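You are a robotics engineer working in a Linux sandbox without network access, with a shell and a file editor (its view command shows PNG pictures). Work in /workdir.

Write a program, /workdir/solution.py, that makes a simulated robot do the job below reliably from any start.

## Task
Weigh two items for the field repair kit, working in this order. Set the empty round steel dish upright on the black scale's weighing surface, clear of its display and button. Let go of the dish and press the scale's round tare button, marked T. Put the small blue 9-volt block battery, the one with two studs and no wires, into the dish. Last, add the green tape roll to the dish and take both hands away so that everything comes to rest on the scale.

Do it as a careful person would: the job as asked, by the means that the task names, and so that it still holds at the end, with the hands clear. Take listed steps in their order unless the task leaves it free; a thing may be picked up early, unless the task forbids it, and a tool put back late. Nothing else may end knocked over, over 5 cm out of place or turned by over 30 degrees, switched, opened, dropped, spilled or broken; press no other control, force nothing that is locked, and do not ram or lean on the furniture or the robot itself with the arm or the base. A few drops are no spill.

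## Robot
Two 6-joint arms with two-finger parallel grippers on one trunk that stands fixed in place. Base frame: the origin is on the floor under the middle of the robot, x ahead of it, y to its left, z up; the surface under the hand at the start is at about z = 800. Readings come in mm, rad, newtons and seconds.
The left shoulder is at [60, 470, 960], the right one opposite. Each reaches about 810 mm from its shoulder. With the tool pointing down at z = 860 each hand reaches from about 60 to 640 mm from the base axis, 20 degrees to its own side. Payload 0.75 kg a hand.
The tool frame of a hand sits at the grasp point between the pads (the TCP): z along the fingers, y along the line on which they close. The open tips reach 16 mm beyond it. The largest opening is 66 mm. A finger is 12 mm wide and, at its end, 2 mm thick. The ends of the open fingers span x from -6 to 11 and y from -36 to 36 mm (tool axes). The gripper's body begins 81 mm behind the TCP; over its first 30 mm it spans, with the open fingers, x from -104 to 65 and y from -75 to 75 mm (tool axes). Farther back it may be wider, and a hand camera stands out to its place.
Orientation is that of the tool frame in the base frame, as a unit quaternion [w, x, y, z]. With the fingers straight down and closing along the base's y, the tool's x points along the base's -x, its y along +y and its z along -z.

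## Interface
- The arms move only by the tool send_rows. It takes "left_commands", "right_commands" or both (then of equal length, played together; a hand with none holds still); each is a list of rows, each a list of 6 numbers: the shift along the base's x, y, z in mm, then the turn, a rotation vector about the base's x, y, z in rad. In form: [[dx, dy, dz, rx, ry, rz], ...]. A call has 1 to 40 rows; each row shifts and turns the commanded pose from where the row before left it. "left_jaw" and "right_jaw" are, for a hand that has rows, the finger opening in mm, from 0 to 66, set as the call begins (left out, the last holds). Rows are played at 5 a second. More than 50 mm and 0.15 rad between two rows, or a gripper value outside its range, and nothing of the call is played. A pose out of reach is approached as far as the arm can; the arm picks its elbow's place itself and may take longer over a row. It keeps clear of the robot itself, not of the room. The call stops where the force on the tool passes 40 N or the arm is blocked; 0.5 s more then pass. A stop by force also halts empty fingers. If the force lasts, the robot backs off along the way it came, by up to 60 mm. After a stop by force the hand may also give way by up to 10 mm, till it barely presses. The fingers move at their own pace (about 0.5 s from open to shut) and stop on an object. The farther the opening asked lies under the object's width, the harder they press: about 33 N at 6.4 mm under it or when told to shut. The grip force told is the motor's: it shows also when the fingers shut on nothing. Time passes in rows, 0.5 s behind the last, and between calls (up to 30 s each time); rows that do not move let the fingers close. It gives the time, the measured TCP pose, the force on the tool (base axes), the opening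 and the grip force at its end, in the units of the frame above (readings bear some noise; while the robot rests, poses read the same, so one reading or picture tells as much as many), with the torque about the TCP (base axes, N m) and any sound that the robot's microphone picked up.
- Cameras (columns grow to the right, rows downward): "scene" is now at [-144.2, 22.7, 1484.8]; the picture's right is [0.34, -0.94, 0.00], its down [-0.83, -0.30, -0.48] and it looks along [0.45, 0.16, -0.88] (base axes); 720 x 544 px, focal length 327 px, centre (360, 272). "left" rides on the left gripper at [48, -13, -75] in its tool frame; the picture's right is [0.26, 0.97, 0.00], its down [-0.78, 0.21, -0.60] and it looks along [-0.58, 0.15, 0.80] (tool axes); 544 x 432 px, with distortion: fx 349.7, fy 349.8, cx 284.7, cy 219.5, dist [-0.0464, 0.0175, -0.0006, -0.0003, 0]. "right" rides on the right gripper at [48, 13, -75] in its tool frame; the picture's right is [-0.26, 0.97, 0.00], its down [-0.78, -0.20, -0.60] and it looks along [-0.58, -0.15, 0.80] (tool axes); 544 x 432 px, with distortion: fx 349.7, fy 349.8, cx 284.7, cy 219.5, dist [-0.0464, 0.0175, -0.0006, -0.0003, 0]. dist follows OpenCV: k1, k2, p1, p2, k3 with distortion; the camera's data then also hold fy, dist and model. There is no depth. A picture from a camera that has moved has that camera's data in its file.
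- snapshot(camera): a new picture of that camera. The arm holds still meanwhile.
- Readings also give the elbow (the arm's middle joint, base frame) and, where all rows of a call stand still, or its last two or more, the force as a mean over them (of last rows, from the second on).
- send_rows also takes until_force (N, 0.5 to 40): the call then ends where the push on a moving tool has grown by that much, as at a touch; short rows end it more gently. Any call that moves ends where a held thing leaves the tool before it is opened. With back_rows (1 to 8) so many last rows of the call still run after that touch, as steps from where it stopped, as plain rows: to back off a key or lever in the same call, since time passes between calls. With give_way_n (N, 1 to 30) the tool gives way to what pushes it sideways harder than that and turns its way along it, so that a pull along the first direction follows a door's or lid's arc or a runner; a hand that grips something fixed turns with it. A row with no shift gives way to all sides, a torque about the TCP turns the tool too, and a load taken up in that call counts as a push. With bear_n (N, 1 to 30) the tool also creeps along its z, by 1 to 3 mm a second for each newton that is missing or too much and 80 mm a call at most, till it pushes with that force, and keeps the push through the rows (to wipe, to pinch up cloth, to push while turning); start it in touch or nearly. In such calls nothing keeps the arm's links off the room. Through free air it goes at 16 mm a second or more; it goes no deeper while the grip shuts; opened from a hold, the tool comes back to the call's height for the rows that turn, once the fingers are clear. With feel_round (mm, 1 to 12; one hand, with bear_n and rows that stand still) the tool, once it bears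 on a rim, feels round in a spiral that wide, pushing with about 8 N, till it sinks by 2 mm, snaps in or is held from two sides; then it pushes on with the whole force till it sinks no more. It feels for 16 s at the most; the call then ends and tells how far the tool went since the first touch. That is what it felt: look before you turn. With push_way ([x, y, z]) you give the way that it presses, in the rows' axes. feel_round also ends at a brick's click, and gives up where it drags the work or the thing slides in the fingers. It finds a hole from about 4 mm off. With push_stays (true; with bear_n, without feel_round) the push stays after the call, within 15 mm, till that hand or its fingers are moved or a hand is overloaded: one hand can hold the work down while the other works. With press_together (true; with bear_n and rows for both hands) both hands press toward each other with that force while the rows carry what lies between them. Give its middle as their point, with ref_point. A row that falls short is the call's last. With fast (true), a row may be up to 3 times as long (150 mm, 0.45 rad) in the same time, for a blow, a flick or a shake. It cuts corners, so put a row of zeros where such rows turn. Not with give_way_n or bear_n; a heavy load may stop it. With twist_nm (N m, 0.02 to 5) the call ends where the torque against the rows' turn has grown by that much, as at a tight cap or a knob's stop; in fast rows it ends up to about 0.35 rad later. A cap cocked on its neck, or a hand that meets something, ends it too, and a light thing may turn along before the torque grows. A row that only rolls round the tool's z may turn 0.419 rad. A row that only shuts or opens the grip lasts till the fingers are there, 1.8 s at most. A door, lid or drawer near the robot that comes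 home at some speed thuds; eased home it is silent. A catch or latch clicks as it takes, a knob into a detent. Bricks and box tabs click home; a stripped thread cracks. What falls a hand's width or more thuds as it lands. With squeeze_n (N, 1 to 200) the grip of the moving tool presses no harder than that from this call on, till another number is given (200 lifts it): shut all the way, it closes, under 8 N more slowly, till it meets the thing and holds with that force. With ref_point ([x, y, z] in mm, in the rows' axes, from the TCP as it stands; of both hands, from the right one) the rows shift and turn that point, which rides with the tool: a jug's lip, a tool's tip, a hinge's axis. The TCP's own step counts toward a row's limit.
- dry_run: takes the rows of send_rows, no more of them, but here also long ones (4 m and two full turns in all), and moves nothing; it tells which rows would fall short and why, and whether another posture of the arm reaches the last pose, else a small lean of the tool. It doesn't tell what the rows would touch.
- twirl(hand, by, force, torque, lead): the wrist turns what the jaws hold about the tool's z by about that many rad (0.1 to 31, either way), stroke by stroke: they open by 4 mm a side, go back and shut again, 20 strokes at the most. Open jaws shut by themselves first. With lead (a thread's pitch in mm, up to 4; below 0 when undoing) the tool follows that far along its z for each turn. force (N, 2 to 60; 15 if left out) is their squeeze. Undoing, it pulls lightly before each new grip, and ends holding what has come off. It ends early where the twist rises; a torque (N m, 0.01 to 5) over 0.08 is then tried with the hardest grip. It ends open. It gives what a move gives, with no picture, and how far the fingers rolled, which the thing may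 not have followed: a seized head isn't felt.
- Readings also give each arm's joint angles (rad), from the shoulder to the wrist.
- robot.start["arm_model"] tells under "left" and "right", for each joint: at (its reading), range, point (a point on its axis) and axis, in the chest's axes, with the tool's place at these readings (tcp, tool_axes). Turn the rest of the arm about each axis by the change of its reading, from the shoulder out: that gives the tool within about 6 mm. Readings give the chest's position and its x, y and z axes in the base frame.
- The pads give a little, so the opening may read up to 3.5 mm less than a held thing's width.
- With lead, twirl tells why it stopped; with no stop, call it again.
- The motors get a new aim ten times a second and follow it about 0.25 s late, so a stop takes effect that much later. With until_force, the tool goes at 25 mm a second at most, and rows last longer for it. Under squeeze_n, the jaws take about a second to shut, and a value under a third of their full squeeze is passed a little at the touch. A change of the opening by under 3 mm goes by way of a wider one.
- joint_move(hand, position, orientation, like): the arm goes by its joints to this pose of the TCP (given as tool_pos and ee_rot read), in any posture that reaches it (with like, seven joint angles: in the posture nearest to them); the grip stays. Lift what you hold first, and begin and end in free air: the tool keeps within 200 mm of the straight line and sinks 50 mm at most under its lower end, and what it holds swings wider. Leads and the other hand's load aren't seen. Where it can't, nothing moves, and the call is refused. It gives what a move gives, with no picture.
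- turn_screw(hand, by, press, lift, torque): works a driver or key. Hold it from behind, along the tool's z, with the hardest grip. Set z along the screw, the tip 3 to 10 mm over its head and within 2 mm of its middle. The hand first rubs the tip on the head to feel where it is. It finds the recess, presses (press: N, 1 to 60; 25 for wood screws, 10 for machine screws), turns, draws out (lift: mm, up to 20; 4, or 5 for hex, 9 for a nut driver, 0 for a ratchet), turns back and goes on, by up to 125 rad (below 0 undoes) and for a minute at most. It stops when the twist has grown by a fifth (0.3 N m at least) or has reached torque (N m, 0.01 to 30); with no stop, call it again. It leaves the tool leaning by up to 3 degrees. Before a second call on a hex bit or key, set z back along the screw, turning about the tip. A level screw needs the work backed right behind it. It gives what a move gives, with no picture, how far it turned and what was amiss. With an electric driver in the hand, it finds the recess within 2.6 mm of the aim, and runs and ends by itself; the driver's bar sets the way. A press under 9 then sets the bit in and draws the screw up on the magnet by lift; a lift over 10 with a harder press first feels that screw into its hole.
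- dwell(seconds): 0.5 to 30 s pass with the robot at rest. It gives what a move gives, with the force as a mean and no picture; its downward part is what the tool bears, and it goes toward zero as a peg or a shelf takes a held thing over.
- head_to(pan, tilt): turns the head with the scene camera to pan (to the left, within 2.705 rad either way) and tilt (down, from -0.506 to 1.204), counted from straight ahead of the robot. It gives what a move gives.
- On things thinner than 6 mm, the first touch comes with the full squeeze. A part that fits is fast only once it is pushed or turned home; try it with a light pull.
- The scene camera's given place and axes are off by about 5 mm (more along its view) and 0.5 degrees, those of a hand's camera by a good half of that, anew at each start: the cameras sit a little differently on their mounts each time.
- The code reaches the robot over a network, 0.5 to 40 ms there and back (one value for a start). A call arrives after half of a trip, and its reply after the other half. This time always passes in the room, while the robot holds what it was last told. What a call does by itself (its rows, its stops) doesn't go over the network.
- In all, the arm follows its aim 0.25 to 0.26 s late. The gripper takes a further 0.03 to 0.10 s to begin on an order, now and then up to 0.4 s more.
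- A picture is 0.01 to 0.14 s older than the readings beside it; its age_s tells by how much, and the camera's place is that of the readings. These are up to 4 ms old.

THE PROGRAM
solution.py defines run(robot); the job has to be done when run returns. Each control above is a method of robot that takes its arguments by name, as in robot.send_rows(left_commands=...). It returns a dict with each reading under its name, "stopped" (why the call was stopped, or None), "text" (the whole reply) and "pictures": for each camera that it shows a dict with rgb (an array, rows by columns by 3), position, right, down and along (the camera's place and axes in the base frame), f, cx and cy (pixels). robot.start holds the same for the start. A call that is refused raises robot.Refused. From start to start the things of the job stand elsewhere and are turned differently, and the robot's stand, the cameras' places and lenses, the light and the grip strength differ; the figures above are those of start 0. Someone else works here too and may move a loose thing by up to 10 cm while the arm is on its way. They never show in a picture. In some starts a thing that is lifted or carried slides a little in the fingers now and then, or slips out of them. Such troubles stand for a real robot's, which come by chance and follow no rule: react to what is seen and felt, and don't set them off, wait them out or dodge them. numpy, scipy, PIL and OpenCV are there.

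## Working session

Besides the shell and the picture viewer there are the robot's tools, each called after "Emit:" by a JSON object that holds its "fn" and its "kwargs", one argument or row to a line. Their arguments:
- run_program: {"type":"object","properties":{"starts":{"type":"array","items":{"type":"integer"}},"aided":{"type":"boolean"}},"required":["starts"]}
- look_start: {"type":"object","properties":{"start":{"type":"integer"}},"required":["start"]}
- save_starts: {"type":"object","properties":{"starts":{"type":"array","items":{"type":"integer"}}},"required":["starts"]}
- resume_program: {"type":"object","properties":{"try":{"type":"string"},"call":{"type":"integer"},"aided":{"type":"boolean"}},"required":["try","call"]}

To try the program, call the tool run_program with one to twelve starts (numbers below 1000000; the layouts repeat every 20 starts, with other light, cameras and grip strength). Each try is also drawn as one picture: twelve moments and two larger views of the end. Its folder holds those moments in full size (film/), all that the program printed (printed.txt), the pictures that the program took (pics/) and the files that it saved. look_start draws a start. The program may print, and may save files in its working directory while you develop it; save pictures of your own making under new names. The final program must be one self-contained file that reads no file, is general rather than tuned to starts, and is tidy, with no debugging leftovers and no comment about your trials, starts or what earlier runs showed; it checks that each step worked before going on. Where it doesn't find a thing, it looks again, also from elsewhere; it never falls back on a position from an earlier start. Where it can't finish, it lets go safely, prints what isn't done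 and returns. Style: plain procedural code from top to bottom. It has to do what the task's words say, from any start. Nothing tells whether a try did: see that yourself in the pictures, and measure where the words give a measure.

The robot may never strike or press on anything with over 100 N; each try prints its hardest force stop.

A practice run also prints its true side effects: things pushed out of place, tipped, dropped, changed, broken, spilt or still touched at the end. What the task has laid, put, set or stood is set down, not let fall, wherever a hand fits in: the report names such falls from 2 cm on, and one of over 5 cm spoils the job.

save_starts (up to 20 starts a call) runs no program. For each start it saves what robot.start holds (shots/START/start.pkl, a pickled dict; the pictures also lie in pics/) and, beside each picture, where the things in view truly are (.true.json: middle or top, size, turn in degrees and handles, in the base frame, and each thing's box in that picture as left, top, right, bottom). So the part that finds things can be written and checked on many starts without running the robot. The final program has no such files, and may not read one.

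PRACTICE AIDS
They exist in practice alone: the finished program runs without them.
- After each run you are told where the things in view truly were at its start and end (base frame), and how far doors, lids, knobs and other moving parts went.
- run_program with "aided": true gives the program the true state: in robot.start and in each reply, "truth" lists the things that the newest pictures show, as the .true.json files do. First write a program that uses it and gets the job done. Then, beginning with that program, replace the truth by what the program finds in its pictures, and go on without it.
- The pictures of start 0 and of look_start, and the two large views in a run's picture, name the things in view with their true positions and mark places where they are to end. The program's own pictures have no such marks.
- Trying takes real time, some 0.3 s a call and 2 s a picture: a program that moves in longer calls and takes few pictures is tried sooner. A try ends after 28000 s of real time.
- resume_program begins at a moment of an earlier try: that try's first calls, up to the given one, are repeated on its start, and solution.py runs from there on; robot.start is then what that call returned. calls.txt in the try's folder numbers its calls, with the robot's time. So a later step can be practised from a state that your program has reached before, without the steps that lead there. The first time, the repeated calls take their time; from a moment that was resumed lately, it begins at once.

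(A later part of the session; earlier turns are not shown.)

```bash
cd /workdir; cat dev/p3_*.py dev/p4_*.py dev/p5_*.py
```

```text
# ---------------------------------------------------------------- finding things from the head

def on_plane(view, pixels, height):
    rays = np.c_[(pixels - view.centre) / view.focal, np.ones(len(pixels))] @ view.pose[1].T
    return view.pose[0] + rays * ((height - view.pose[0][2]) / rays[:, 2:])


def in_range(points):
    return (np.minimum(*(apart(points, shoulder) for shoulder in SHOULDER.values())) < 760) & (points[..., 0] > 150)


def beyond_scale(things, points):
    """The level steps from the scale's edge out to these points; zero for points over the scale."""
    scale = things["scale"]
    local = apply(inverse(scale.pose), points)
    return ((local - np.clip(local, -scale.half, scale.half)) * [1, 1, 0]) @ scale.pose[1].T


def support(things, kind, points):
    """The height of what a thing of this kind would rest on at these points."""
    heights = np.full(len(points), BENCH)
    if kind != "scale":
        heights[~beyond_scale(things, points).any(1)] = top_of(things["scale"])
    if kind in SEATS and "dish" in things:
        dish = things["dish"]
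        heights[apart(points, dish.pose[0]) < DISH_FOOT] = dish.pose[0][2] - dish.half[2] + DISH_FLOOR
    return heights


def postures(things, kind, place):
    """The ways in which a loose thing can rest at this place: on any side, or propped on the scale."""
    a, b, c = HALF[kind]
    foot, headings = np.r_[place[:2], support(things, kind, place[None])], yawed(np.arange(12) * np.pi / 12)
    if kind == "battery":
        return [new_thing(kind, (foot + half[2] * UP, axes), half)
                for half in ((a, b, c), (c, a, b), (c, b, a)) for axes in headings]
    radius, away = DISH_FOOT if kind == "dish" else a, beyond_scale(things, foot)
    ways = [new_thing(kind, (foot + c * UP, np.eye(3)))]
    if kind == "tape":
        ways += [new_thing(kind, (foot + a * UP, axes @ turn([np.pi / 2, 0, 0]))) for axes in headings]
    if 0 < np.linalg.norm(away) < radius:
        tilt = np.arctan2(top_of(things["scale"]) - BENCH, radius + np.linalg.norm(away))
        axes = turn(tilt * unit(np.cross(UP, away)))
        ways.append(new_thing(kind, (foot + (c * np.cos(tilt) + radius * np.sin(tilt)) * UP, axes)))
    return ways


def ring_places(view, things):
    """The few places where the picture looks most like the dish."""
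    places = grid(1200, 5)
    places = places[in_range(places)]
    places[:, 2] = support(things, "dish", places) + HALF["dish"][2]
    middle = places.mean(0)
    scores = match(view, slopes(view, 1.2), trace(view, new_thing("dish", (middle, np.eye(3)))), places - middle)
    peaks = []
    for _ in range(5):
        peaks.append(places[scores.argmax()])
        scores[apart(places, peaks[-1]) < 25] = -1
    return peaks


def patch_places(view, things, kind):
    """The places of patches that could be the scale's display, the battery or the tape."""
    if kind == "scale":
        grey = view.signals[GREY]
        ground = cv2.morphologyEx(grey, cv2.MORPH_OPEN, np.ones((17, 17), np.uint8))
        mask = (grey > 2 * ground + 10) & (ground < 0.4 * np.percentile(grey, 80))
        core, sizes = mask, (500, 2500)
    else:
        hue = view.signals[BLUE_HUE if kind == "battery" else GREEN_HUE] / view.light
        mask = cv2.morphologyEx((hue > 0.48).astype(np.uint8), cv2.MORPH_CLOSE, np.ones((5, 5), np.uint8))
        core, sizes = hue > 0.66, (100, 3200) if kind == "battery" else (200, 5000)
    count, labels, stats, middles = cv2.connectedComponentsWithStats(mask.astype(np.uint8))
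    cored = np.bincount(labels[core], minlength=count) > 2
    places = on_plane(view, middles, support(things, kind, on_plane(view, middles, BENCH + 30))[:, None] + 18)
    depths = apply(inverse(view.pose), places)[:, 2]
    areas = stats[:, cv2.CC_STAT_AREA] * (depths / view.focal[0]) ** 2
    return places[cored & in_range(places) & (depths > 0) & (areas > sizes[0]) & (areas < sizes[1])]


def search(view, things, kind):
    """The best match for a thing in a picture of the scene camera, not far from where it last was."""
    least, reach = {"scale": (0.5, 9), "dish": (0.6, 9), "battery": (0.3, 18), "tape": (0.3, 21)}[kind]
    best, best_merit = None, 0.0
    for place in ring_places(view, things) if kind == "dish" else patch_places(view, things, kind):
        if kind in things and apart(place, things[kind].pose[0]) > 250:
            continue
        if kind == "scale":
            guesses = [new_thing(kind, (place - axes @ DISPLAY, axes)) for axes in yawed(np.arange(72) * np.pi / 36)]
        else:
            guesses = postures(things, kind, place)
        seen = sight(view, guesses, grid(reach, 2.25), (20, 20, 1e-3, 1e-5, 1e-5, 0.1), 1.2, (2, 2, 2))
        merit = seen.score
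        if kind in SEATS:
            merit -= apart(seen.pose[0], things.get(kind, things["dish"]).pose[0]) / 2000
        if kind == "battery" and has_wires(view, seen):
            merit -= 0.3
        if seen.score > least and merit > best_merit:
            best, best_merit = seen, merit
    return best


def is_bare(view, points):
    """Whether the picture shows plain, pale bench at these points."""
    pixels = project(view, points)
    grey = sample(view.signals[GREY], pixels)
    colour = max(sample(view.signals[hue] / view.light, pixels).max() for hue in (GREEN_HUE, BLUE_HUE, RED_HUE))
    return (sample(view.free, pixels).min() > 0.5 and colour < 0.5
            and grey.min() > max(0.4 * grey.max(), 0.22 * np.percentile(view.signals[GREY], 85)))


# ---------------------------------------------------------------- moving the arms

def side_of(hand):
    return np.sign(SHOULDER[hand][1])


def wrist_offset(hand, pose):
    return pose[0] - WRIST * pose[1][..., 2] - SHOULDER[hand]


def attitude(hand, pose):
    """How a tool pose leans from straight down, and how far it is rolled from the arm's heading."""
    along = pose[1][..., 2]
    lean = unit(np.cross(along, UP)) * np.arccos(np.clip(-along[..., 2:], -1, 1))
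    yaw = azimuth((turn(-lean) @ pose[1] @ DOWN)[..., 0])
    return lean, wrap(yaw - azimuth(wrist_offset(hand, pose)))


def tool_at(hand, place):
    """The pose with the fingers straight down and the wrist not rolled."""
    return place, yawed(azimuth(place - SHOULDER[hand])) @ DOWN


def nearest_hand(place):
    return min(HANDS, key=lambda hand: apart(place, SHOULDER[hand]))


def read_pose(job, hand):
    w, x, y, z = job.reading[hand + "_ee_rot"]
    return np.array(job.reading[hand + "_tool_pos"], float), Rotation.from_quat([x, y, z, w]).as_matrix()


def arm_plane(hand, pose):
    return yawed(azimuth(wrist_offset(hand, pose)))


def corrected(job, hand, pose, way=1):
    """The true pose for a pose of the motors; with way -1, the other way round."""
    arm = job.arms[hand]
    return pose[0] + way * arm.shift, turn(way * arm_plane(hand, pose) @ arm.twist) @ pose[1]


def tool_pose(job, hand):
    return corrected(job, hand, read_pose(job, hand))


def jaw_width(job, hand):
    return job.reading[hand + "_gripper_width"]


def send(job, hand, rows, **options):
    """Play rows on one hand. Anything that stops them, but an awaited touch, is trouble."""
    arm = job.arms[hand]
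    for first in range(0, len(rows), 40):
        try:
            job.reading = job.robot.send_rows(**{hand + "_commands": rows[first:first + 40]}, **options)
        except job.robot.Refused as refusal:
            raise Trouble(f"a move was refused: {refusal}")
        if arm.held:
            job.things[arm.held] = moved(job.things[arm.held], chain(tool_pose(job, hand), inverse(arm.hold)))
        if job.reading["stopped"] and "until_force" not in options:
            raise Trouble(job.reading["stopped"])


def set_jaw(job, hand, opening):
    if abs(jaw_width(job, hand) - opening) > 1:
        send(job, hand, STILL * 4, **{hand + "_jaw": float(opening)})


def within_reach(job, hand, pose, pivot=None):
    """The pose, leaned about the pivot (or the TCP) no more than it takes for the arm to reach it."""
    for _ in range(15):
        offset = wrist_offset(hand, corrected(job, hand, pose, -1))
        excess = np.clip(np.linalg.norm(offset, axis=-1, keepdims=True) - REACH - 8, 0, 40)
        lean = turn(excess / 500 * unit(np.cross(offset, UP)))
        pose = pose[0] if pivot is None else pivot + lean @ (pose[0] - pivot), lean @ pose[1]
    return pose


def route(job, hand, goal, count):
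    """Tool poses along a straight line to a goal, with the wrist rolling the way that it can."""
    ends = []
    for pose in (tool_pose(job, hand), goal):
        lean, roll = attitude(hand, pose)
        yaw = azimuth(wrist_offset(hand, pose)) + roll
        ends.append(np.r_[pose[0], yawed(-yaw) @ lean, yaw])
    steps = np.linspace(*ends, count + 1)
    return within_reach(job, hand, (steps[:, :3], yawed(steps[:, 6]) @ turn(steps[:, 3:6]) @ DOWN))


def rows_to(job, hand, goal, pace):
    """The rows from the tool's pose to a goal, each of `pace` mm at most."""
    def rows(count):
        places, axes = corrected(job, hand, route(job, hand, goal, count), -1)
        return np.c_[np.diff(places, axis=0), turn_of(axes[1:] @ np.swapaxes(axes[:-1], 1, 2))]

    shift, sweep = 40 * np.linalg.norm(rows(40).reshape(40, 2, 3), axis=2).max(0)
    return rows(int(max(shift / pace, sweep / min(pace / 150, 0.13))) + 1).tolist()


def miss(job, hand, goal):
    tool = tool_pose(job, hand)
    return max(np.linalg.norm(goal[0] - tool[0]), 60 * np.linalg.norm(turn_of(goal[1] @ tool[1].T)))


def move(job, hand, goal, slack=6.0, pace=None):
    """Go straight to a pose, then make up for the joints' friction till within `slack` of it."""
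    goal, pace = within_reach(job, hand, goal), pace or (16 if job.arms[hand].held else 36)
    for _ in range(5):
        before = miss(job, hand, goal)
        if before < slack:
            return
        send(job, hand, rows_to(job, hand, goal, pace))
        if miss(job, hand, goal) > max(0.8 * before, 30) or job.reading[hand + "_force"][2] > 18:
            raise Trouble(f"the {hand} arm is held up")


def at_height(pose, height):
    return raised(pose, height - pose[0][2])


def rise(job, hand, height, slack=8.0):
    tool = tool_pose(job, hand)
    if tool[0][2] < height:
        move(job, hand, at_height(tool, height), slack)


def touch_down(job, hand):
    """Lower a hand gently till it, or what it holds, rests on something."""
    for count in range(12):
        height = tool_pose(job, hand)[0][2]
        send(job, hand, STILL * 8, bear_n=3, push_way=[0, 0, -1])
        if count and tool_pose(job, hand)[0][2] > height - 2:
            return


def park(job, hand, spot=PARKING[0]):
    """Take an empty hand up and out to its own side, clear of the work and of the head's view."""
    rise(job, hand, TRAVEL)
    move(job, hand, tool_at(hand, spot * [1, side_of(hand), 1]), slack=30)
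    set_jaw(job, hand, OPEN)


def travel(job, hand, goal):
    """Take an empty hand to a pose by way of a height that is clear of all things."""
    park(job, HANDS[hand == "left"])
    rise(job, hand, TRAVEL)
    if goal[0][2] < TRAVEL:
        move(job, hand, at_height(goal, TRAVEL), slack=15)
    move(job, hand, goal, slack=10)


# ---------------------------------------------------------------- planning

def gaps(thing, points):
    """How far points are from a thing; for the dish, from its wall."""
    x, y, z = np.moveaxis(apply(inverse(thing.pose), points), -1, 0)
    half = thing.half
    if thing.kind == "dish":
        sideways = np.abs(np.hypot(x, y) - np.interp(z, DISH_WALL[1], DISH_WALL[0])) - 2
    elif thing.kind == "tape":
        sideways = np.hypot(x, y) - half[0]
    else:
        sideways = np.maximum(np.abs(x) - half[0], np.abs(y) - half[1])
    return np.maximum(sideways, np.abs(z) - half[2])


def room(points, obstacles):
    """The least gap between a set of points (or each of several sets) and the obstacles."""
    return np.min([gaps(thing, points).min(-1) for thing in obstacles] + [np.full(points.shape[:-2], 99.0)], 0)


def swept(poses, points):
    """A body's points at each of these poses."""
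    return points @ np.swapaxes(poses[1], 1, 2) + poses[0][:, None]


def crowding(poses, points, obstacles, wanted):
    """A cost for each of these poses of a body, by how far its room falls short of what is wanted."""
    gap = room(swept(poses, points), obstacles)
    return np.where(gap < 1, np.inf, (np.maximum(wanted - gap, 0) / 5) ** 2)


def gripper(hand, opening):
    """Points on the fingers, their rail, the camera and the gripper's body, in the tool frame."""
    def plate(xs, ys, z):
        return np.array(list(product(np.linspace(*xs), np.linspace(*ys), [z])))

    camera = -13 * side_of(hand)
    return np.vstack([finger(side, opening, np.arange(0, 71, 7)).reshape(-1, 3) for side in (-1, 1)]
                     + [plate((-25, 25, 3), (-75, 75, 9), -70), plate((-104, 65, 9), (-75, 75, 8), -81),
                        plate((36, 62, 3), (camera - 14, camera + 14, 3), -64)])


def strain(job, hand, tools):
    """A cost for each of these tool poses, by how far the arm stretches and the wrist rolls above it."""
    offset = wrist_offset(hand, corrected(job, hand, raised(tools, 40), -1))
    reach, roll = np.linalg.norm(offset, axis=1), attitude(hand, tools)[1]
    possible = (reach < REACH) & (apart(offset, 0) > 150) & (np.abs(roll) < 2.6) & (tools[1][:, 2, 2] < -0.65)
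    return np.where(possible, (np.maximum(reach - 520, 0) / 40) ** 2 + 0.3 * roll ** 2, np.inf)


def grips(thing):
    """The ways to hold a thing: the tool's pose in its frame, and the openings before, in and after the hold."""
    half = thing.half
    if thing.kind == "dish":
        holds = [(DISH_PINCH, turn([DISH_FLARE, 0, 0]), (40, 3, 40))]
    elif thing.kind == "tape":
        width = half[0] - TAPE_HOLE
        holds = [([0, width / 2 - half[0], 3.5 - half[2]], np.eye(3), (36, width, 28))]
    else:
        tips = [0, 0, max(half[2] - 26, 3.5 - half[2])]
        holds = [(tips, yawed(yaw), (min(width + play, OPEN), width, width + 14))
                 for yaw, width in ((0, 2 * half[1]), (np.pi / 2, 2 * half[0])) for play in (32, 16)]
    ways = []
    for (tips, axes, (before, width, after)), side, tilt in product(holds, (0, np.pi), np.radians(range(-30, 31, 6))):
        axes = axes @ yawed(side) @ turn([0, tilt, 0]) @ DOWN
        place = tips - axes @ [2.7, 0, TIP] + 4.8 * abs(tilt) * UP
        cost = (tilt / 0.25) ** 2 + width / 30 + max(22 + width - before, 0) / 2
        ways.append(SimpleNamespace(pose=(place, axes), before=before, width=width, after=after, cost=cost))
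    return sorted(ways, key=lambda way: way.cost)


def spots_at(places, axes=np.eye(3), count=24):
    """Poses for a thing at these places, turned about its own z in equal steps, each with a cost."""
    turns = axes @ yawed(np.arange(count) * 2 * np.pi / count)
    return SimpleNamespace(poses=(np.repeat(places, count, 0), np.tile(turns, (len(places), 1, 1))),
                           costs=np.zeros(len(places) * count))


def others(job, kind):
    return [thing for name, thing in job.things.items() if name != kind]


def pan_middle(job):
    return apply(job.things["scale"].pose, PAN)


def on_pan(job, tolerance):
    return apart(job.things["dish"].pose[0], pan_middle(job)) < tolerance


def in_dish(job, kind):
    return (kind in SEATS and {kind, "dish"} <= set(job.things)
            and apart(job.things[kind].pose[0], job.things["dish"].pose[0]) < DISH_FOOT)


def final_spots(job, kind):
    """Where a thing may end: the dish amid the pan, the others round the middle of the dish's floor."""
    thing, dish = job.things[kind], job.things["dish"]
    if kind == "dish":
        return spots_at([pan_middle(job) + thing.half[2] * UP])
    height = DISH_FLOOR - dish.half[2] + thing.half[2]
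    spots = spots_at(dish.pose[0] + np.vstack([circle(radius, height)[::6] for radius in SEATS[kind]]))
    inside = [other for other in others(job, kind) if in_dish(job, other.kind)]
    outline = np.vstack(faces(thing))[::2]
    spots.costs += crowding(spots.poses, outline, inside, 16) + crowding(spots.poses, outline, [dish], 9)
    return spots


def relay_spots(job, kind):
    """The free places beside the scale that both hands reach most easily."""
    feet = grid(300, 20, [BENCH - job.things["scale"].pose[0][2]])
    feet = apply(job.things["scale"].pose, feet[np.abs(feet[:, 0]) < 101])
    stretch = np.max([apart(feet, shoulder) for shoulder in SHOULDER.values()], axis=0)
    thing = job.things[kind]
    patch = np.vstack([circle(share * (thing.half[0] + 25), 0) for share in (0.1, 0.4, 0.7, 1)])
    free = (foot for foot in feet[np.argsort(stretch)]
            if room(foot + patch + 15 * UP, others(job, kind)) > 12 and is_bare(job.scene, foot + patch))
    return spots_at(np.reshape(list(islice(free, 2)), (-1, 3)) + thing.half[2] * UP)


def cheapest(job, hand, kind, hold, opening, spots, limit=np.inf):
    """The cost and the pose of the spot that suits the hand best, with a thing in this hold."""
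    tools = chain(spots.poses, hold)
    costs = spots.costs + strain(job, hand, tools) if len(spots.costs) else spots.costs
    fair = costs < limit
    if not fair.any():
        return np.inf, None
    foot = spots.poses[0][0, 2] - job.things[kind].half[2]
    obstacles = [thing for thing in others(job, kind) if top_of(thing) > foot + 8]
    costs[fair] += crowding((tools[0][fair], tools[1][fair]), gripper(hand, opening), obstacles, 16)
    best = np.where(fair, costs, np.inf).argmin()
    return costs[best], (spots.poses[0][best], spots.poses[1][best])


def plan(job, hands, kind, find_spots):
    """The hand, the grip and the tool's pose that suit best to take a thing to one of its spots."""
    thing, spots, best = job.things[kind], find_spots(job, kind), SimpleNamespace(cost=np.inf)
    sources = spots_at([thing.pose[0]], thing.pose[1], 2 if kind == "battery" else 24)
    for grip, hand in product(grips(thing), hands):
        limit = best.cost - grip.cost
        taking, source = cheapest(job, hand, kind, grip.pose, grip.before, sources, limit)
        if taking < limit:
            leaving, spot = cheapest(job, hand, kind, grip.pose, grip.after, spots, limit - taking)
            if taking + leaving < limit:
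                best = SimpleNamespace(cost=grip.cost + taking + leaving, hand=hand, grip=grip, spot=spot,
                                       tool=chain(source, grip.pose), find_spots=find_spots)
    return best


def choose_way(job, kind):
    """The plan to take a thing to its place, or first to where the other hand gets at it, if that is easier."""
    direct, relay = plan(job, HANDS, kind, final_spots), plan(job, HANDS, kind, relay_spots)
    if relay.cost < direct.cost:
        later = SimpleNamespace(arms=job.arms, things={**job.things, kind: moved(job.things[kind], relay.spot)})
        if relay.cost + plan(later, HANDS, kind, final_spots).cost + 2.5 < direct.cost:
            return relay
    return direct
```

```bash
cd /workdir; cat dev/p6_*.py dev/p7_*.py; cat dev/debug.py dev/lib.py dev/sub.py dev/brief.py
```

```text
# ---------------------------------------------------------------- measuring from the hands

def find_mount(arm, view, opening):
    """Tell from the open fingertips where a camera sits; `view` is given in its tool's frame."""
    origin, shifts = (np.zeros(3), np.eye(3)), grid(8, 1, range(-8, 9, 2))
    start = shifts[match(view, slopes(view, 2.5), trace_fingers(view, origin, opening), shifts).argmax()]
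    tips = fit(view, lambda pose: trace_fingers(view, pose, opening), origin,
               (4, 4, 4, 1e-5, 1e-5, 1e-5), start, (6, 4, 3, 2))
    if tips.quality > max(arm.mount_quality, 0.75):
        arm.mount, arm.mount_quality = (view.pose[0] - tips.pose[0], view.pose[1]), tips.quality


def hand_view(job, hand):
    """A new picture from a hand's camera, without the fingers."""
    arm, opening, tool = job.arms[hand], jaw_width(job, hand), tool_pose(job, hand)
    view = make_view(job.robot.snapshot(camera=hand)["pictures"][hand])
    view.pose = chain(inverse(read_pose(job, hand)), view.pose)
    arm.mount = arm.mount or view.pose
    if arm.mount_quality < 0.9 and opening > OPEN - 3:
        find_mount(arm, view, opening)
    view.pose = chain(tool, arm.mount)
    return hidden(view, [apply(tool, finger(side, opening).reshape(-1, 3)) for side in (-1, 1)])


def clear_view(job, view, kind):
    """The view without the things that stand in front of this one."""
    taller = [thing for thing in others(job, kind) if top_of(thing) > top_of(job.things[kind]) + 3]
    return hidden(view, [body(thing) for thing in taller if thing.kind != "dish" or not in_dish(job, kind)])


def measure(job, view, guesses, reach, spread):
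    """Fit a thing to a hand's view, within reach of the guesses."""
    kind = guesses[0].kind
    step, windows = (2.5, (6, 4, 3, 2, 2)) if reach > 15 else (1.25, (8, 6, 4, 3, 3))
    shifts = grid(reach, step, np.unique(np.round([-spread[2], 0, spread[2]])))
    seen = sight(clear_view(job, view, kind), guesses, shifts, spread, windows=windows)
    if seen.shown < 0.15 or seen.quality < 0.45:
        raise Trouble(f"the {kind} is not where it was")
    return seen


def look(job, hand, kind, close=False):
    """Measure a resting thing. Its height and level, which are known, correct the arm's readings.

    The scale, and the dish on it, are landmarks: their place corrects the readings as well."""
    arm, thing, view = job.arms[hand], job.things[kind], hand_view(job, hand)
    if close:
        seen = measure(job, view, [thing], 10, CLOSE_SPREAD[kind])
    elif kind == "scale":
        guesses = [moved(thing, (thing.pose[0], yawed(yaw) @ thing.pose[1])) for yaw in (-0.08, 0, 0.08)]
        seen = measure(job, view, guesses, 40, SPREAD[kind])
    else:
        seen = measure(job, view, postures(job.things, kind, thing.pose[0]), 35, SPREAD[kind])
    rest, tool = (thing if kind == "scale" else seen.guess).pose, tool_pose(job, hand)
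    if rest[1][2, 2] < 0.999:
        job.things[kind] = moved(seen, seen.pose)
        return view
    twist = turn_of(rest[1] @ seen.pose[1].T) if kind == "scale" else np.cross(seen.pose[1][:, 2], rest[1][:, 2])
    place = tool[0] + turn(twist) @ (seen.pose[0] - tool[0])
    shift = rest[0] - place
    if kind != "scale" and not (kind == "dish" and on_pan(job, 30)):
        shift[:2] = 0
    arm.shift, arm.twist = arm.shift + shift, arm.twist + arm_plane(hand, tool).T @ twist
    job.things[kind] = moved(seen, (place + shift, turn(twist) @ seen.pose[1]))
    view.pose = chain(tool_pose(job, hand), arm.mount)
    return view


def go_look(job, hand, kind, middle, axes):
    """Take a hand, turned about like this, to where a thing at `middle` shows whole and clear of the fingers."""
    place = middle - axes @ np.multiply(LOOKOUT[kind], [1, side_of(hand), 1])
    travel(job, hand, within_reach(job, hand, (place, axes), middle))


def view_scale(job, hand):
    """Look down along the scale with an empty hand, which sets that arm's readings right."""
    middle, axes = job.things["scale"].pose
    go_look(job, hand, "scale", middle, yawed(azimuth(axes[:, 0]) - 0.25 * side_of(hand)) @ DOWN)
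    view = look(job, hand, "scale")
    job.checked = hand
    return view


def view_contents(job, view):
    """Measure the dish on the scale, and name the things that show in it."""
    dish, contents = job.things["dish"], []
    height = top_of(job.things["scale"]) + dish.half[2]
    seen = measure(job, view, [moved(dish, at_height((dish.pose[0], np.eye(3)), height))], 25, SPREAD["dish"])
    dish = job.things["dish"] = moved(dish, at_height((seen.pose[0], np.eye(3)), height))
    for kind in SEATS:
        if in_dish(job, kind):
            shifts = grid(55, 2.5)
            seen = sight(clear_view(job, view, kind), postures(job.things, kind, dish.pose[0]),
                         shifts[apart(shifts, 0) < 56], SPREAD["battery"])
            if seen.score > 0.38:
                job.things[kind] = moved(seen, seen.pose)
                contents.append(kind)
    return contents


def holds(job, hand):
    """Whether the fingers come to rest as wide apart as the thing that they should hold."""
    width = job.arms[hand].grip.width
    if jaw_width(job, hand) >= width + 4:
        send(job, hand, STILL * 3)
    return max(width - 4, SHUT) < jaw_width(job, hand) < width + 4


def check_hold(job, hand):
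    """See that a thing is still held, and how far it has slid down in the fingers."""
    arm = job.arms[hand]
    if not holds(job, hand):
        raise Trouble(f"the {arm.held} is not in the fingers")
    thing, view, shifts = job.things[arm.held], hand_view(job, hand), grid(3, 1.5, range(-21, 4, 3))
    slid = shifts[:, 2] < -4
    best = np.argmax(match(view, slopes(view, 2.5), trace(view, thing), shifts) - 0.07 * slid)
    if slid[best]:
        job.things[arm.held] = moved(thing, raised(thing.pose, shifts[best, 2]))
        arm.hold = chain(inverse(job.things[arm.held].pose), tool_pose(job, hand))
    return hidden(view, [body(job.things[arm.held])])


def check_dish(job, view):
    """With a thing in the hand above the dish, see that the dish still stands there."""
    seen = sight(view, [job.things["dish"]], grid(10, 2.5), SLIDING, windows=(6, 4, 3, 3))
    if seen.shown > 0.12 and (seen.quality < 0.5 or seen.score < 0.28):
        raise Trouble("the dish is not where it was")


def bench_views(job):
    """Pictures of the bench, one by one: from the head with the hands parked, then from the hands."""
    for spot, (pan, tilt) in product(PARKING, HEAD_AIMS):
        for hand in HANDS:
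            park(job, hand, spot)
            if job.arms[hand].mount_quality < 0.9:
                hand_view(job, hand)
        job.reading = job.robot.head_to(pan=pan, tilt=tilt)
        job.scene = make_view(job.robot.snapshot(camera="scene")["pictures"]["scene"])
        yield job.scene
    for hand, x, y in product(HANDS, (360, 520), (50, 250)):
        go_look(job, hand, "scale", np.array([x, y * side_of(hand), BENCH]), DOWN)
        yield hand_view(job, hand)


def survey(job):
    """Find all things. One that was put into the dish may be hidden there, unless it is in doubt."""
    missing, job.checked = list(HALF), None
    for view in bench_views(job):
        for kind in list(missing):
            seen = search(view, job.things, kind)
            if seen:
                job.things[kind] = moved(seen, seen.pose)
                missing.remove(kind)
            elif kind not in SEATS:
                break
        lost = [kind for kind in missing if kind in job.in_doubt or not in_dish(job, kind)]
        if not lost:
            return
    raise Trouble(f"the {lost[0]} is nowhere to be seen")


# ---------------------------------------------------------------- the steps

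def feasible(way, kind):
    if way.cost == np.inf:
        raise Trouble(f"there is no way to grasp the {kind} and put it down")
    return way


def pick(job, kind, way):
    """Measure a thing from ever nearer till it stays put, take hold of it and lift it a little."""
    hand, arm = way.hand, job.arms[way.hand]
    go_look(job, hand, kind, job.things[kind].pose[0], way.tool[1])
    look(job, hand, kind)
    way = feasible(plan(job, [hand], kind, way.find_spots), kind)
    hold = chain(inverse(job.things[kind].pose), way.tool)
    tops = [top_of(job.things[name]) for name in ([kind, "dish"] if in_dish(job, kind) else [kind])]
    hover = max(tops) + TIP + 14
    move(job, hand, at_height(way.tool, hover + 35), slack=10)
    set_jaw(job, hand, way.grip.before)
    for _ in range(5):
        before = job.things[kind].pose
        move(job, hand, at_height(chain(before, hold), hover), slack=4)
        look(job, hand, kind, close=True)
        if apart(job.things[kind].pose[0], before[0]) < 3:
            break
    else:
        raise Trouble(f"the {kind} does not stay put")
    grasp = chain(job.things[kind].pose, hold)
    move(job, hand, at_height(grasp, hover - 5), slack=2.5, pace=10)
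    if kind == "battery" and job.things[kind].half[2] < HALF[kind][2]:
        move(job, hand, raised(grasp, 12), slack=3, pace=10)
        touch_down(job, hand)
        send(job, hand, [[0.0, 0.0, 6.0, 0.0, 0.0, 0.0]])
    else:
        move(job, hand, raised(grasp, 6), slack=4, pace=10)
        move(job, hand, grasp, slack=2, pace=10)
    set_jaw(job, hand, 0)
    arm.grip, arm.origin = way.grip, job.things[kind].pose
    if not holds(job, hand):
        set_jaw(job, hand, way.grip.before)
        raise Trouble(f"the fingers missed the {kind}")
    place, axes = tool_pose(job, hand)
    centring = axes[:, 1] * (axes[:, 1] @ (grasp[0] - place))
    arm.held, arm.hold = kind, chain(inverse(arm.origin), (place + centring, axes))
    job.unsettled.add(kind)
    move(job, hand, raised((place, grasp[1]), CLEARANCE), pace=8)


def clear_height(job, hand, path):
    """The least height of the tool at which the hand and its load clear all things along a path."""
    arm, thing = job.arms[hand], job.things[job.arms[hand].held]
    points = np.vstack([apply(inverse(arm.hold), np.vstack(faces(thing))), gripper(hand, jaw_width(job, hand))])
    cloud = swept((path[0] * [1, 1, 0], path[1]), points).reshape(-1, 3)
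    clearance = CLEARANCE + 0.08 * thing.half[0]
    height = BENCH + clearance - cloud[:, 2].min()
    while room(cloud + height * UP, others(job, thing.kind)) < clearance:
        height += 2
    return height


def carry(job, hand, spot):
    """Bring a held thing to above a spot, just high enough to clear what lies on the way."""
    places, axes = route(job, hand, chain(spot, job.arms[hand].hold), 24)
    height = places[0, 2]
    for leg in [slice(0, 13), slice(12, 25)] if apart(places[0], places[-1]) > 260 else [slice(0, 25)]:
        path = places[leg], axes[leg]
        rise(job, hand, clear_height(job, hand, path), slack=5)
        check_hold(job, hand)
        height = max(height, clear_height(job, hand, path))
        rise(job, hand, height, slack=5)
        move(job, hand, at_height((path[0][-1], path[1][-1]), height), slack=5)


def let_go(job, hand):
    """Lower a held thing till it rests, and open the fingers."""
    arm = job.arms[hand]
    touch_down(job, hand)
    if holds(job, hand):
        job.unsettled.discard(arm.held)
    arm.held = None
    set_jaw(job, hand, arm.grip.after)
    rise(job, hand, TRAVEL)


def put(job, hand, spot):
    """Carry a held thing to a spot and set it down there."""
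    arm = job.arms[hand]
    carry(job, hand, spot)
    view = check_hold(job, hand)
    if in_dish(job, arm.held):
        check_dish(job, view)
    goal = chain(spot, arm.hold)
    move(job, hand, at_height(goal, tool_pose(job, hand)[0][2]), slack=2.5)
    move(job, hand, raised(goal, 10), slack=3.5, pace=8)
    let_go(job, hand)


def bring(job, kind):
    """Take a thing to its place, or to a place on the way from which the other hand goes on."""
    way = feasible(choose_way(job, kind), kind)
    hand, arm = way.hand, job.arms[way.hand]
    if job.checked != hand:
        view_scale(job, hand)
    pick(job, kind, way)
    job.in_doubt.discard(kind)
    cost, spot = cheapest(job, hand, kind, arm.hold, arm.grip.after, way.find_spots(job, kind))
    if cost == np.inf:
        raise Trouble(f"there is no room for the {kind}")
    put(job, hand, spot)


def pointing_at(hand, point):
    """The pose with the shut fingertips at this point."""
    axes = tool_at(hand, point)[1]
    return point - axes @ [2.7, 0, TIP], axes


def lay_flat(job):
    """Tip the tape roll, when it has come to stand on its edge, over to the side with more room."""
    hand = nearest_hand(job.things["tape"].pose[0])
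    view_scale(job, hand)
    go_look(job, hand, "tape", *tool_at(hand, job.things["tape"].pose[0]))
    look(job, hand, "tape")
    if on_edge(job.things["tape"]):
        middle, axes = job.things["tape"].pose
        way = max(axes[:, 2], -axes[:, 2], key=lambda way: room(middle + 45 * way + circle(32, -20), others(job, "tape")))
        behind, beyond = (pointing_at(hand, middle + 20 * UP + step * way) for step in (-35, 20))
        set_jaw(job, hand, 0)
        move(job, hand, raised(behind, 40))
        move(job, hand, behind, slack=4, pace=10)
        move(job, hand, beyond, pace=8)


def press_tare(job):
    """Press the button with the shut fingertips, a little harder each time."""
    hand = job.checked
    touch = pointing_at(hand, apply(job.things["scale"].pose, BUTTON))
    move(job, hand, raised(touch, 90), slack=10)
    move(job, hand, raised(touch, 45), slack=4)
    look(job, hand, "scale", close=True)
    set_jaw(job, hand, 0)
    move(job, hand, raised(touch, 10), slack=2, pace=8)
    send(job, hand, [[0.0, 0.0, -2.5, 0.0, 0.0, 0.0]] * 10, until_force=min(8 + 4 * job.presses, 20))
    job.presses += 1


def needs_resetting(job, kind):
    """Whether a thing at its place should be set down anew, as it fell there or leaves the tape no room."""
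    in_the_way = kind == "battery" and not in_dish(job, "tape") and final_spots(job, "tape").costs.min() > 6
    return (kind in job.unsettled or in_the_way) and job.tries[kind] < 6 and choose_way(job, kind).cost < np.inf


def next_step(job):
    """Look at how things stand, and name the first step that is not done, or None."""
    survey(job)
    if not on_pan(job, 30):
        return "dish"
    view = view_scale(job, nearest_hand(apply(job.things["scale"].pose, BUTTON)))
    contents, zero = view_contents(job, view), digit_count(view, job.things["scale"]) == 1
    if not on_pan(job, 18 if job.tared else 10) or needs_resetting(job, "dish"):
        return "dish"
    job.tared = job.tared or (job.presses > 0 and zero)
    if not job.tared:
        return "tare"
    for kind, sure in (("battery", not zero), ("tape", "tape" in contents)):
        if in_dish(job, kind) and not sure:
            job.in_doubt.add(kind)
            raise Trouble(f"the {kind} does not seem to be in the dish")
        if not in_dish(job, kind) or needs_resetting(job, kind):
            return kind
    return None


def recover(job):
    """After trouble, put back a thing that is still held, or else set it down where it is."""
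    for hand, arm in job.arms.items():
        if not arm.held:
            continue
        try:
            send(job, hand, STILL * 3)
            if jaw_width(job, hand) > SHUT:
                put(job, hand, arm.origin)
        except Trouble as trouble:
            print(f"While putting the {arm.held} back: {trouble}")
        if arm.held and jaw_width(job, hand) > SHUT:
            let_go(job, hand)
        arm.held = None


def run(robot):
    arms = {hand: SimpleNamespace(shift=np.zeros(3), twist=np.zeros(3), mount=None, mount_quality=0.0,
                                  held=None, hold=None, grip=None, origin=None) for hand in HANDS}
    job = SimpleNamespace(robot=robot, reading=robot.start, arms=arms, things={}, scene=None, checked=None,
                          presses=0, tared=False, unsettled=set(), in_doubt=set(), tries=dict.fromkeys(STEPS, 0))
    step = "dish"
    while step and job.tries[step] < 10:
        try:
            recover(job)
            step = next_step(job)
            if step == "tare":
                press_tare(job)
            elif step == "tape" and on_edge(job.things["tape"]):
                lay_flat(job)
            elif step:
                bring(job, step)
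        except Trouble as trouble:
            print(f"Trying again, as {trouble}.")
        if step:
            job.tries[step] += 1
    try:
        recover(job)
        for hand in HANDS:
            park(job, hand)
    except Trouble as trouble:
        print(f"The hands are not clear, as {trouble}.")
    if step:
        print("Not done:", "; ".join(list(STEPS.values())[list(STEPS).index(step):]))


# ================= development hooks
import pickle, traceback, time as _time
np.set_printoptions(suppress=True, precision=1, linewidth=200)
_D = SimpleNamespace(n=0, log=[], rgb=None, truth=None, calls=0, job=None, last=None)
_NAMES = {'scale': 'parts scale', 'dish': 'parts dish', 'battery': 'block battery', 'tape': 'insulating tape'}
import builtins as _b
_F = open('debug.txt', 'w') if __name__ != 'solution' else None
def _p(*a): _b.print(*a, file=_F, flush=True)
def print(*a): _b.print(*a); _p('PRINT', *a)
class _Robot:
    def __init__(s, r): s.r = r; s.start = r.start; s.Refused = r.Refused
    def __getattr__(s, name):
        f = getattr(s.r, name)
        def g(**kw):
            out = f(**kw); _D.calls += 1
            if 'truth' in out: _D.truth = {t['name']: t for t in out['truth']}
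            if name == 'snapshot': _D.rgb = out['pictures'][kw['camera']]['rgb']; _D.cam = kw['camera']; _D.piccall = _D.calls
            elif name == 'send_rows':
                h = 'left' if 'left_commands' in kw else 'right'; rows = np.array(kw[h + '_commands'])
                ex = {k: v for k, v in kw.items() if 'commands' not in k}
                prev = _D.last or s.start
                _p(f"  #{_D.calls} t{out['time_s']:.1f} {h[0]} n{len(rows)} d{rows[:, :3].sum(0)} got{np.subtract(out[h + '_tool_pos'], prev[h + '_tool_pos'])} p{out[h + '_tool_pos']} F{out[h + '_force']} w{out[h + '_gripper_width']} g{out[h + '_grip_force']} {ex or ''} {out['stopped'] or ''}", [l for l in out['text'].split('\n') if 'sound' in l.lower() or 'heard' in l.lower()] or '')
            if name != 'snapshot': _D.last = out
            _D.log.append((_D.calls, name, kw, {k: v for k, v in out.items() if k != 'pictures'}))
            return out
        return g
_sight = sight
def sight(view, guesses, shifts, spread, *a, **k):
    seen = _sight(view, guesses, shifts, spread, *a, **k)
    if view.free.shape[1] < 700:
        _D.n += 1; tr = ''
        t = (_D.truth or {}).get(_NAMES[seen.kind])
        if t: tr = f" true {t['centre']} tilt {t['tilt']} err{seen.pose[0] - t['centre']}"
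        _p(f"SEE {_D.n} #{_D.piccall} {_D.cam} {seen.kind} p{seen.pose[0]} d{seen.pose[0] - seen.guess.pose[0]} r{np.degrees(turn_of(seen.pose[1] @ seen.guess.pose[1].T))} half{seen.half} s{seen.score:.2f} q{seen.quality:.2f} v{seen.shown:.2f}{tr}")
        im = _D.rgb.copy(); im[..., 2] = np.where(view.free > 0, im[..., 2], im[..., 2] // 2 + 50)
        for th, col in ((seen.guess, (255, 255, 0)), (seen, (255, 0, 0))):
            for u in project(view, trace(view, th).points):
                if abs(u).max() < 2000: cv2.circle(im, tuple(np.round(u).astype(int).tolist()), 1, col, -1)
        cv2.imwrite(f'see{_D.n:03d}_{seen.kind}.jpg', im[..., ::-1])
        _D.log.append((_D.piccall, 'sight', dict(cam=_D.cam, pose=view.pose, free=np.packbits(view.free), guesses=[vars(g) for g in guesses], shifts=shifts, spread=spread, a=a, k=k, n=_D.n), dict(pose=seen.pose, half=seen.half, truth=t)))
    return seen
def _announce(name):
    f = globals()[name]
    def g(job, *a, **k):
        _D.job = job
        _p(f'{name.upper()}', *[x if isinstance(x, (str, list, int, float)) else '.' for x in a])
        out = f(job, *a, **k)
        if name == 'look':
            arm = job.arms[a[0]]; _p('   arm shift', arm.shift, 'twist', np.degrees(arm.twist), 'mount', arm.mount[0], '%.2f' % arm.mount_quality)
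        if name == 'survey':
            tr = lambda k: (_D.truth or {}).get(_NAMES[k])
            _p('   scene', *[f"{k[:2]}{t.pose[0].round().astype(int)}" + (f"e{(t.pose[0] - tr(k)['centre']).round().astype(int)}" if tr(k) else '') + ('' if t.half[2] == HALF[k][2] else 'lying') + f"s{_D.sc.get(k, 0):.2f}" for k, t in job.things.items()])
        if name == 'next_step': _p('STEP', out, 't', job.reading['time_s'])
        if name == 'choose_way' and out.cost < np.inf: _p('WAY', a[0], out.hand, out.find_spots.__name__, f'c{out.cost:.1f} lean{np.degrees(np.linalg.norm(attitude(out.hand, out.tool)[0])):.0f}', out.spot[0].round())
        if name == 'let_go':
            t = (_D.truth or {})
        return out
    globals()[name] = g
for _n in ('survey', 'pick', 'put', 'carry', 'press_tare', 'view_scale', 'look', 'check_hold', 'check_dish', 'bring', 'next_step', 'choose_way', 'let_go', 'lay_flat'):
    if _n in globals(): _announce(_n)
_D.sc = {}
_ch = check_hold
def check_hold(job, hand):
    k = job.arms[hand].held; z = job.things[k].pose[0][2]; out = _ch(job, hand); t = (_D.truth or {}).get(_NAMES[k])
    _p(f"HOLD {k} #{_D.piccall} slide {job.things[k].pose[0][2] - z:.0f} true {t['centre'][2] - z if t else np.nan:.0f} tilt {t['tilt'] if t else ''}"); return out
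_search = search
def search(view, things, kind):
    out = _search(view, things, kind); _D.sc[kind] = out.score if out else -1
    return out
_gc = digit_count
def digit_count(view, scale):
    out = _gc(view, scale); _p('GLYPHS', out); return out
_run = run
def run(robot):
    t0 = _time.process_time()
    if 'truth' in robot.start: _D.truth = {t['name']: t for t in robot.start['truth']}
    try: _run(_Robot(robot))
    except Exception: print(traceback.format_exc())
    pickle.dump(_D.log, open('log.pkl', 'wb'))
    print(f'END calls {_D.calls} cpu {_time.process_time() - t0:.0f}')
import glob,pickle,json,sys
exec(''.join(open(f).read() for f in sorted(glob.glob('/workdir/dev/p[0-9]_*.py'))))
np.set_printoptions(suppress=True,precision=1,linewidth=200)
NAMES={'scale':'parts scale','dish':'parts dish','battery':'block battery','tape':'insulating tape'}
def true_things(T):
    if isinstance(T,list): T={t['name']:t for t in T}
    out={}
    for k,n in NAMES.items():
        if n not in T:
            if k=='scale' and 'parts scale pan' in T: out[k]=new_thing(k,(np.array(T['parts scale pan']['top'])-PAN,np.eye(3)))
            continue
        t=T[n]; p=np.array(t['centre'],float); p[2]=t['foot_top_z'][0]+HALF[k][2]
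        out[k]=new_thing(k,(p,turn(UP*np.radians(t['yaw']+(90 if k=='scale' else 0)))))
    return out
def rot(q): return Rotation.from_quat([q[1],q[2],q[3],q[0]]).as_matrix()
def load(f):
    out=[]
    for k,a,r in pickle.load(open(f,'rb')):
        if k=='start': T={t['name']:t for t in r['truth']}
        if k!='snap': last=r
        else: out.append((a,{**last,**r}))
    return true_things(T),out
def draw(im,view,thing,col=(255,0,0),s=1):
    for u in project(view,trace(view,thing).points):
        if abs(u).max()<2000: cv2.circle(im,tuple(np.round((u+.5)*s-.5).astype(int).tolist()),1,col,-1)
def sheet(ims,cols,out='/tmp/a.png',sc=1):
    ims=[cv2.resize(i,None,fx=sc,fy=sc,interpolation=cv2.INTER_AREA) for i in ims]
    while len(ims)%cols: ims.append(ims[0]*0)
    cv2.imwrite(out,np.vstack([np.hstack(ims[i:i+cols]) for i in range(0,len(ims),cols)])[...,::-1])
def sights(run,kinds=None,numbers=None):
    log=pickle.load(open(f'{run}/log.pkl','rb'))
    files=sorted((f for f in glob.glob(f'{run}/pics/*.png') if '/000_' not in f),key=lambda f:int(f.split('/')[-1].split('_')[0]))
    pic=dict(zip([c for c,n,a,r in log if n=='snapshot'],files))
    for c,name,a,r in log:
        if name!='sight' or (kinds and a['guesses'][0]['kind'] not in kinds) or (numbers and a['n'] not in numbers): continue
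        rgb=cv2.imread(pic[c])[...,::-1].copy(); v=make_view({**json.load(open(pic[c][:-3]+'json')),'rgb':rgb})
        v.pose=a['pose']; v.free=np.unpackbits(a['free'])[:v.free.size].reshape(v.free.shape)
        G=[SimpleNamespace(**g) for g in a['guesses']]
        yield SimpleNamespace(n=a['n'],rgb=rgb,view=v,guesses=G,args=a,seen=new_thing(G[0].kind,r['pose'],r['half']),truth=r['truth'],run=run)
def crop(S,th,size=400,img=None,gamma=.7):
    u=project(S.view,body(th)); m=u.mean(0); h=min(max(np.ptp(u,axis=0).max()*.7,40),270); c=size/2
    s=c/h; M=np.array([[s,0,c-s*m[0]],[0,s,c-s*m[1]]]); o=cv2.warpAffine(S.rgb if img is None else img,M,(size,size),flags=cv2.INTER_CUBIC)
    o=(255*(o/255.)**gamma).astype(np.uint8)
    for q in project(S.view,trace(S.view,th).points): cv2.circle(o,tuple(np.round((q-m)*s+c).astype(int).tolist()),1,(255,0,0),-1)
    cv2.putText(o,f"{S.run.split('/')[-1][:3]}:{S.n}",(3,14),0,.5,(255,255,0))
    return o
def sub(p,a,b):
    import glob
    p=glob.glob('/workdir/dev/'+p+'*')[0]; s=open(p).read(); assert s.count(a)==1,(s.count(a),a); open(p,'w').write(s.replace(a,b))
import sys,glob,re,pickle,numpy as np
for d in sorted(sum([glob.glob(f'/workdir/runs/{a}*') for a in sys.argv[1:]],[])):
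    out=[]; low={}; F=0
    for l in open(d+'/debug.txt'):
        if l.startswith('WAY'): w=l.split(); out.append(f"{w[1][:2]}{w[2][0].upper()}{'>' if w[3][0]=='r' else ''}")
        elif l.startswith('HOLD'):
            w=l.split()
            if float(w[4]) or abs(float(w[6]))>7: out.append(f'~{w[4]}/{w[6]}')
        elif l.startswith('GLYPHS'): out.append(l.split()[1])
        elif l.startswith('PRESS'): out.append('T')
        elif l.startswith('LAY_'): out.append('FLAT')
        elif l.startswith('PRINT Try') or l.startswith('PRINT While') or l.startswith('PRINT Not'): out.append('['+l[6:].replace('Trying again, as ','').strip()[:70]+']')
        elif l.startswith('SEE'):
            k=l.split()[4]; q=float(re.search(r' q([\d.]+)',l)[1])
            if q<low.get(k,(9,))[0]: low[k]=(q,l.split()[1])
        elif l.startswith('  #'):
            F=max(F,np.linalg.norm(eval(re.search(r'F(\[[^]]*\])',l)[1])))
            if l.rstrip().endswith("']") and 'click' not in l: out.append('{'+l[l.rindex("['"):].strip()[2:60]+'}')
    print(d.split('/')[-1],' '.join(out),'|',' '.join(f'{k[:2]}{q:.2f}@{n}' for k,(q,n) in low.items()),f'F{F:.0f}')
```

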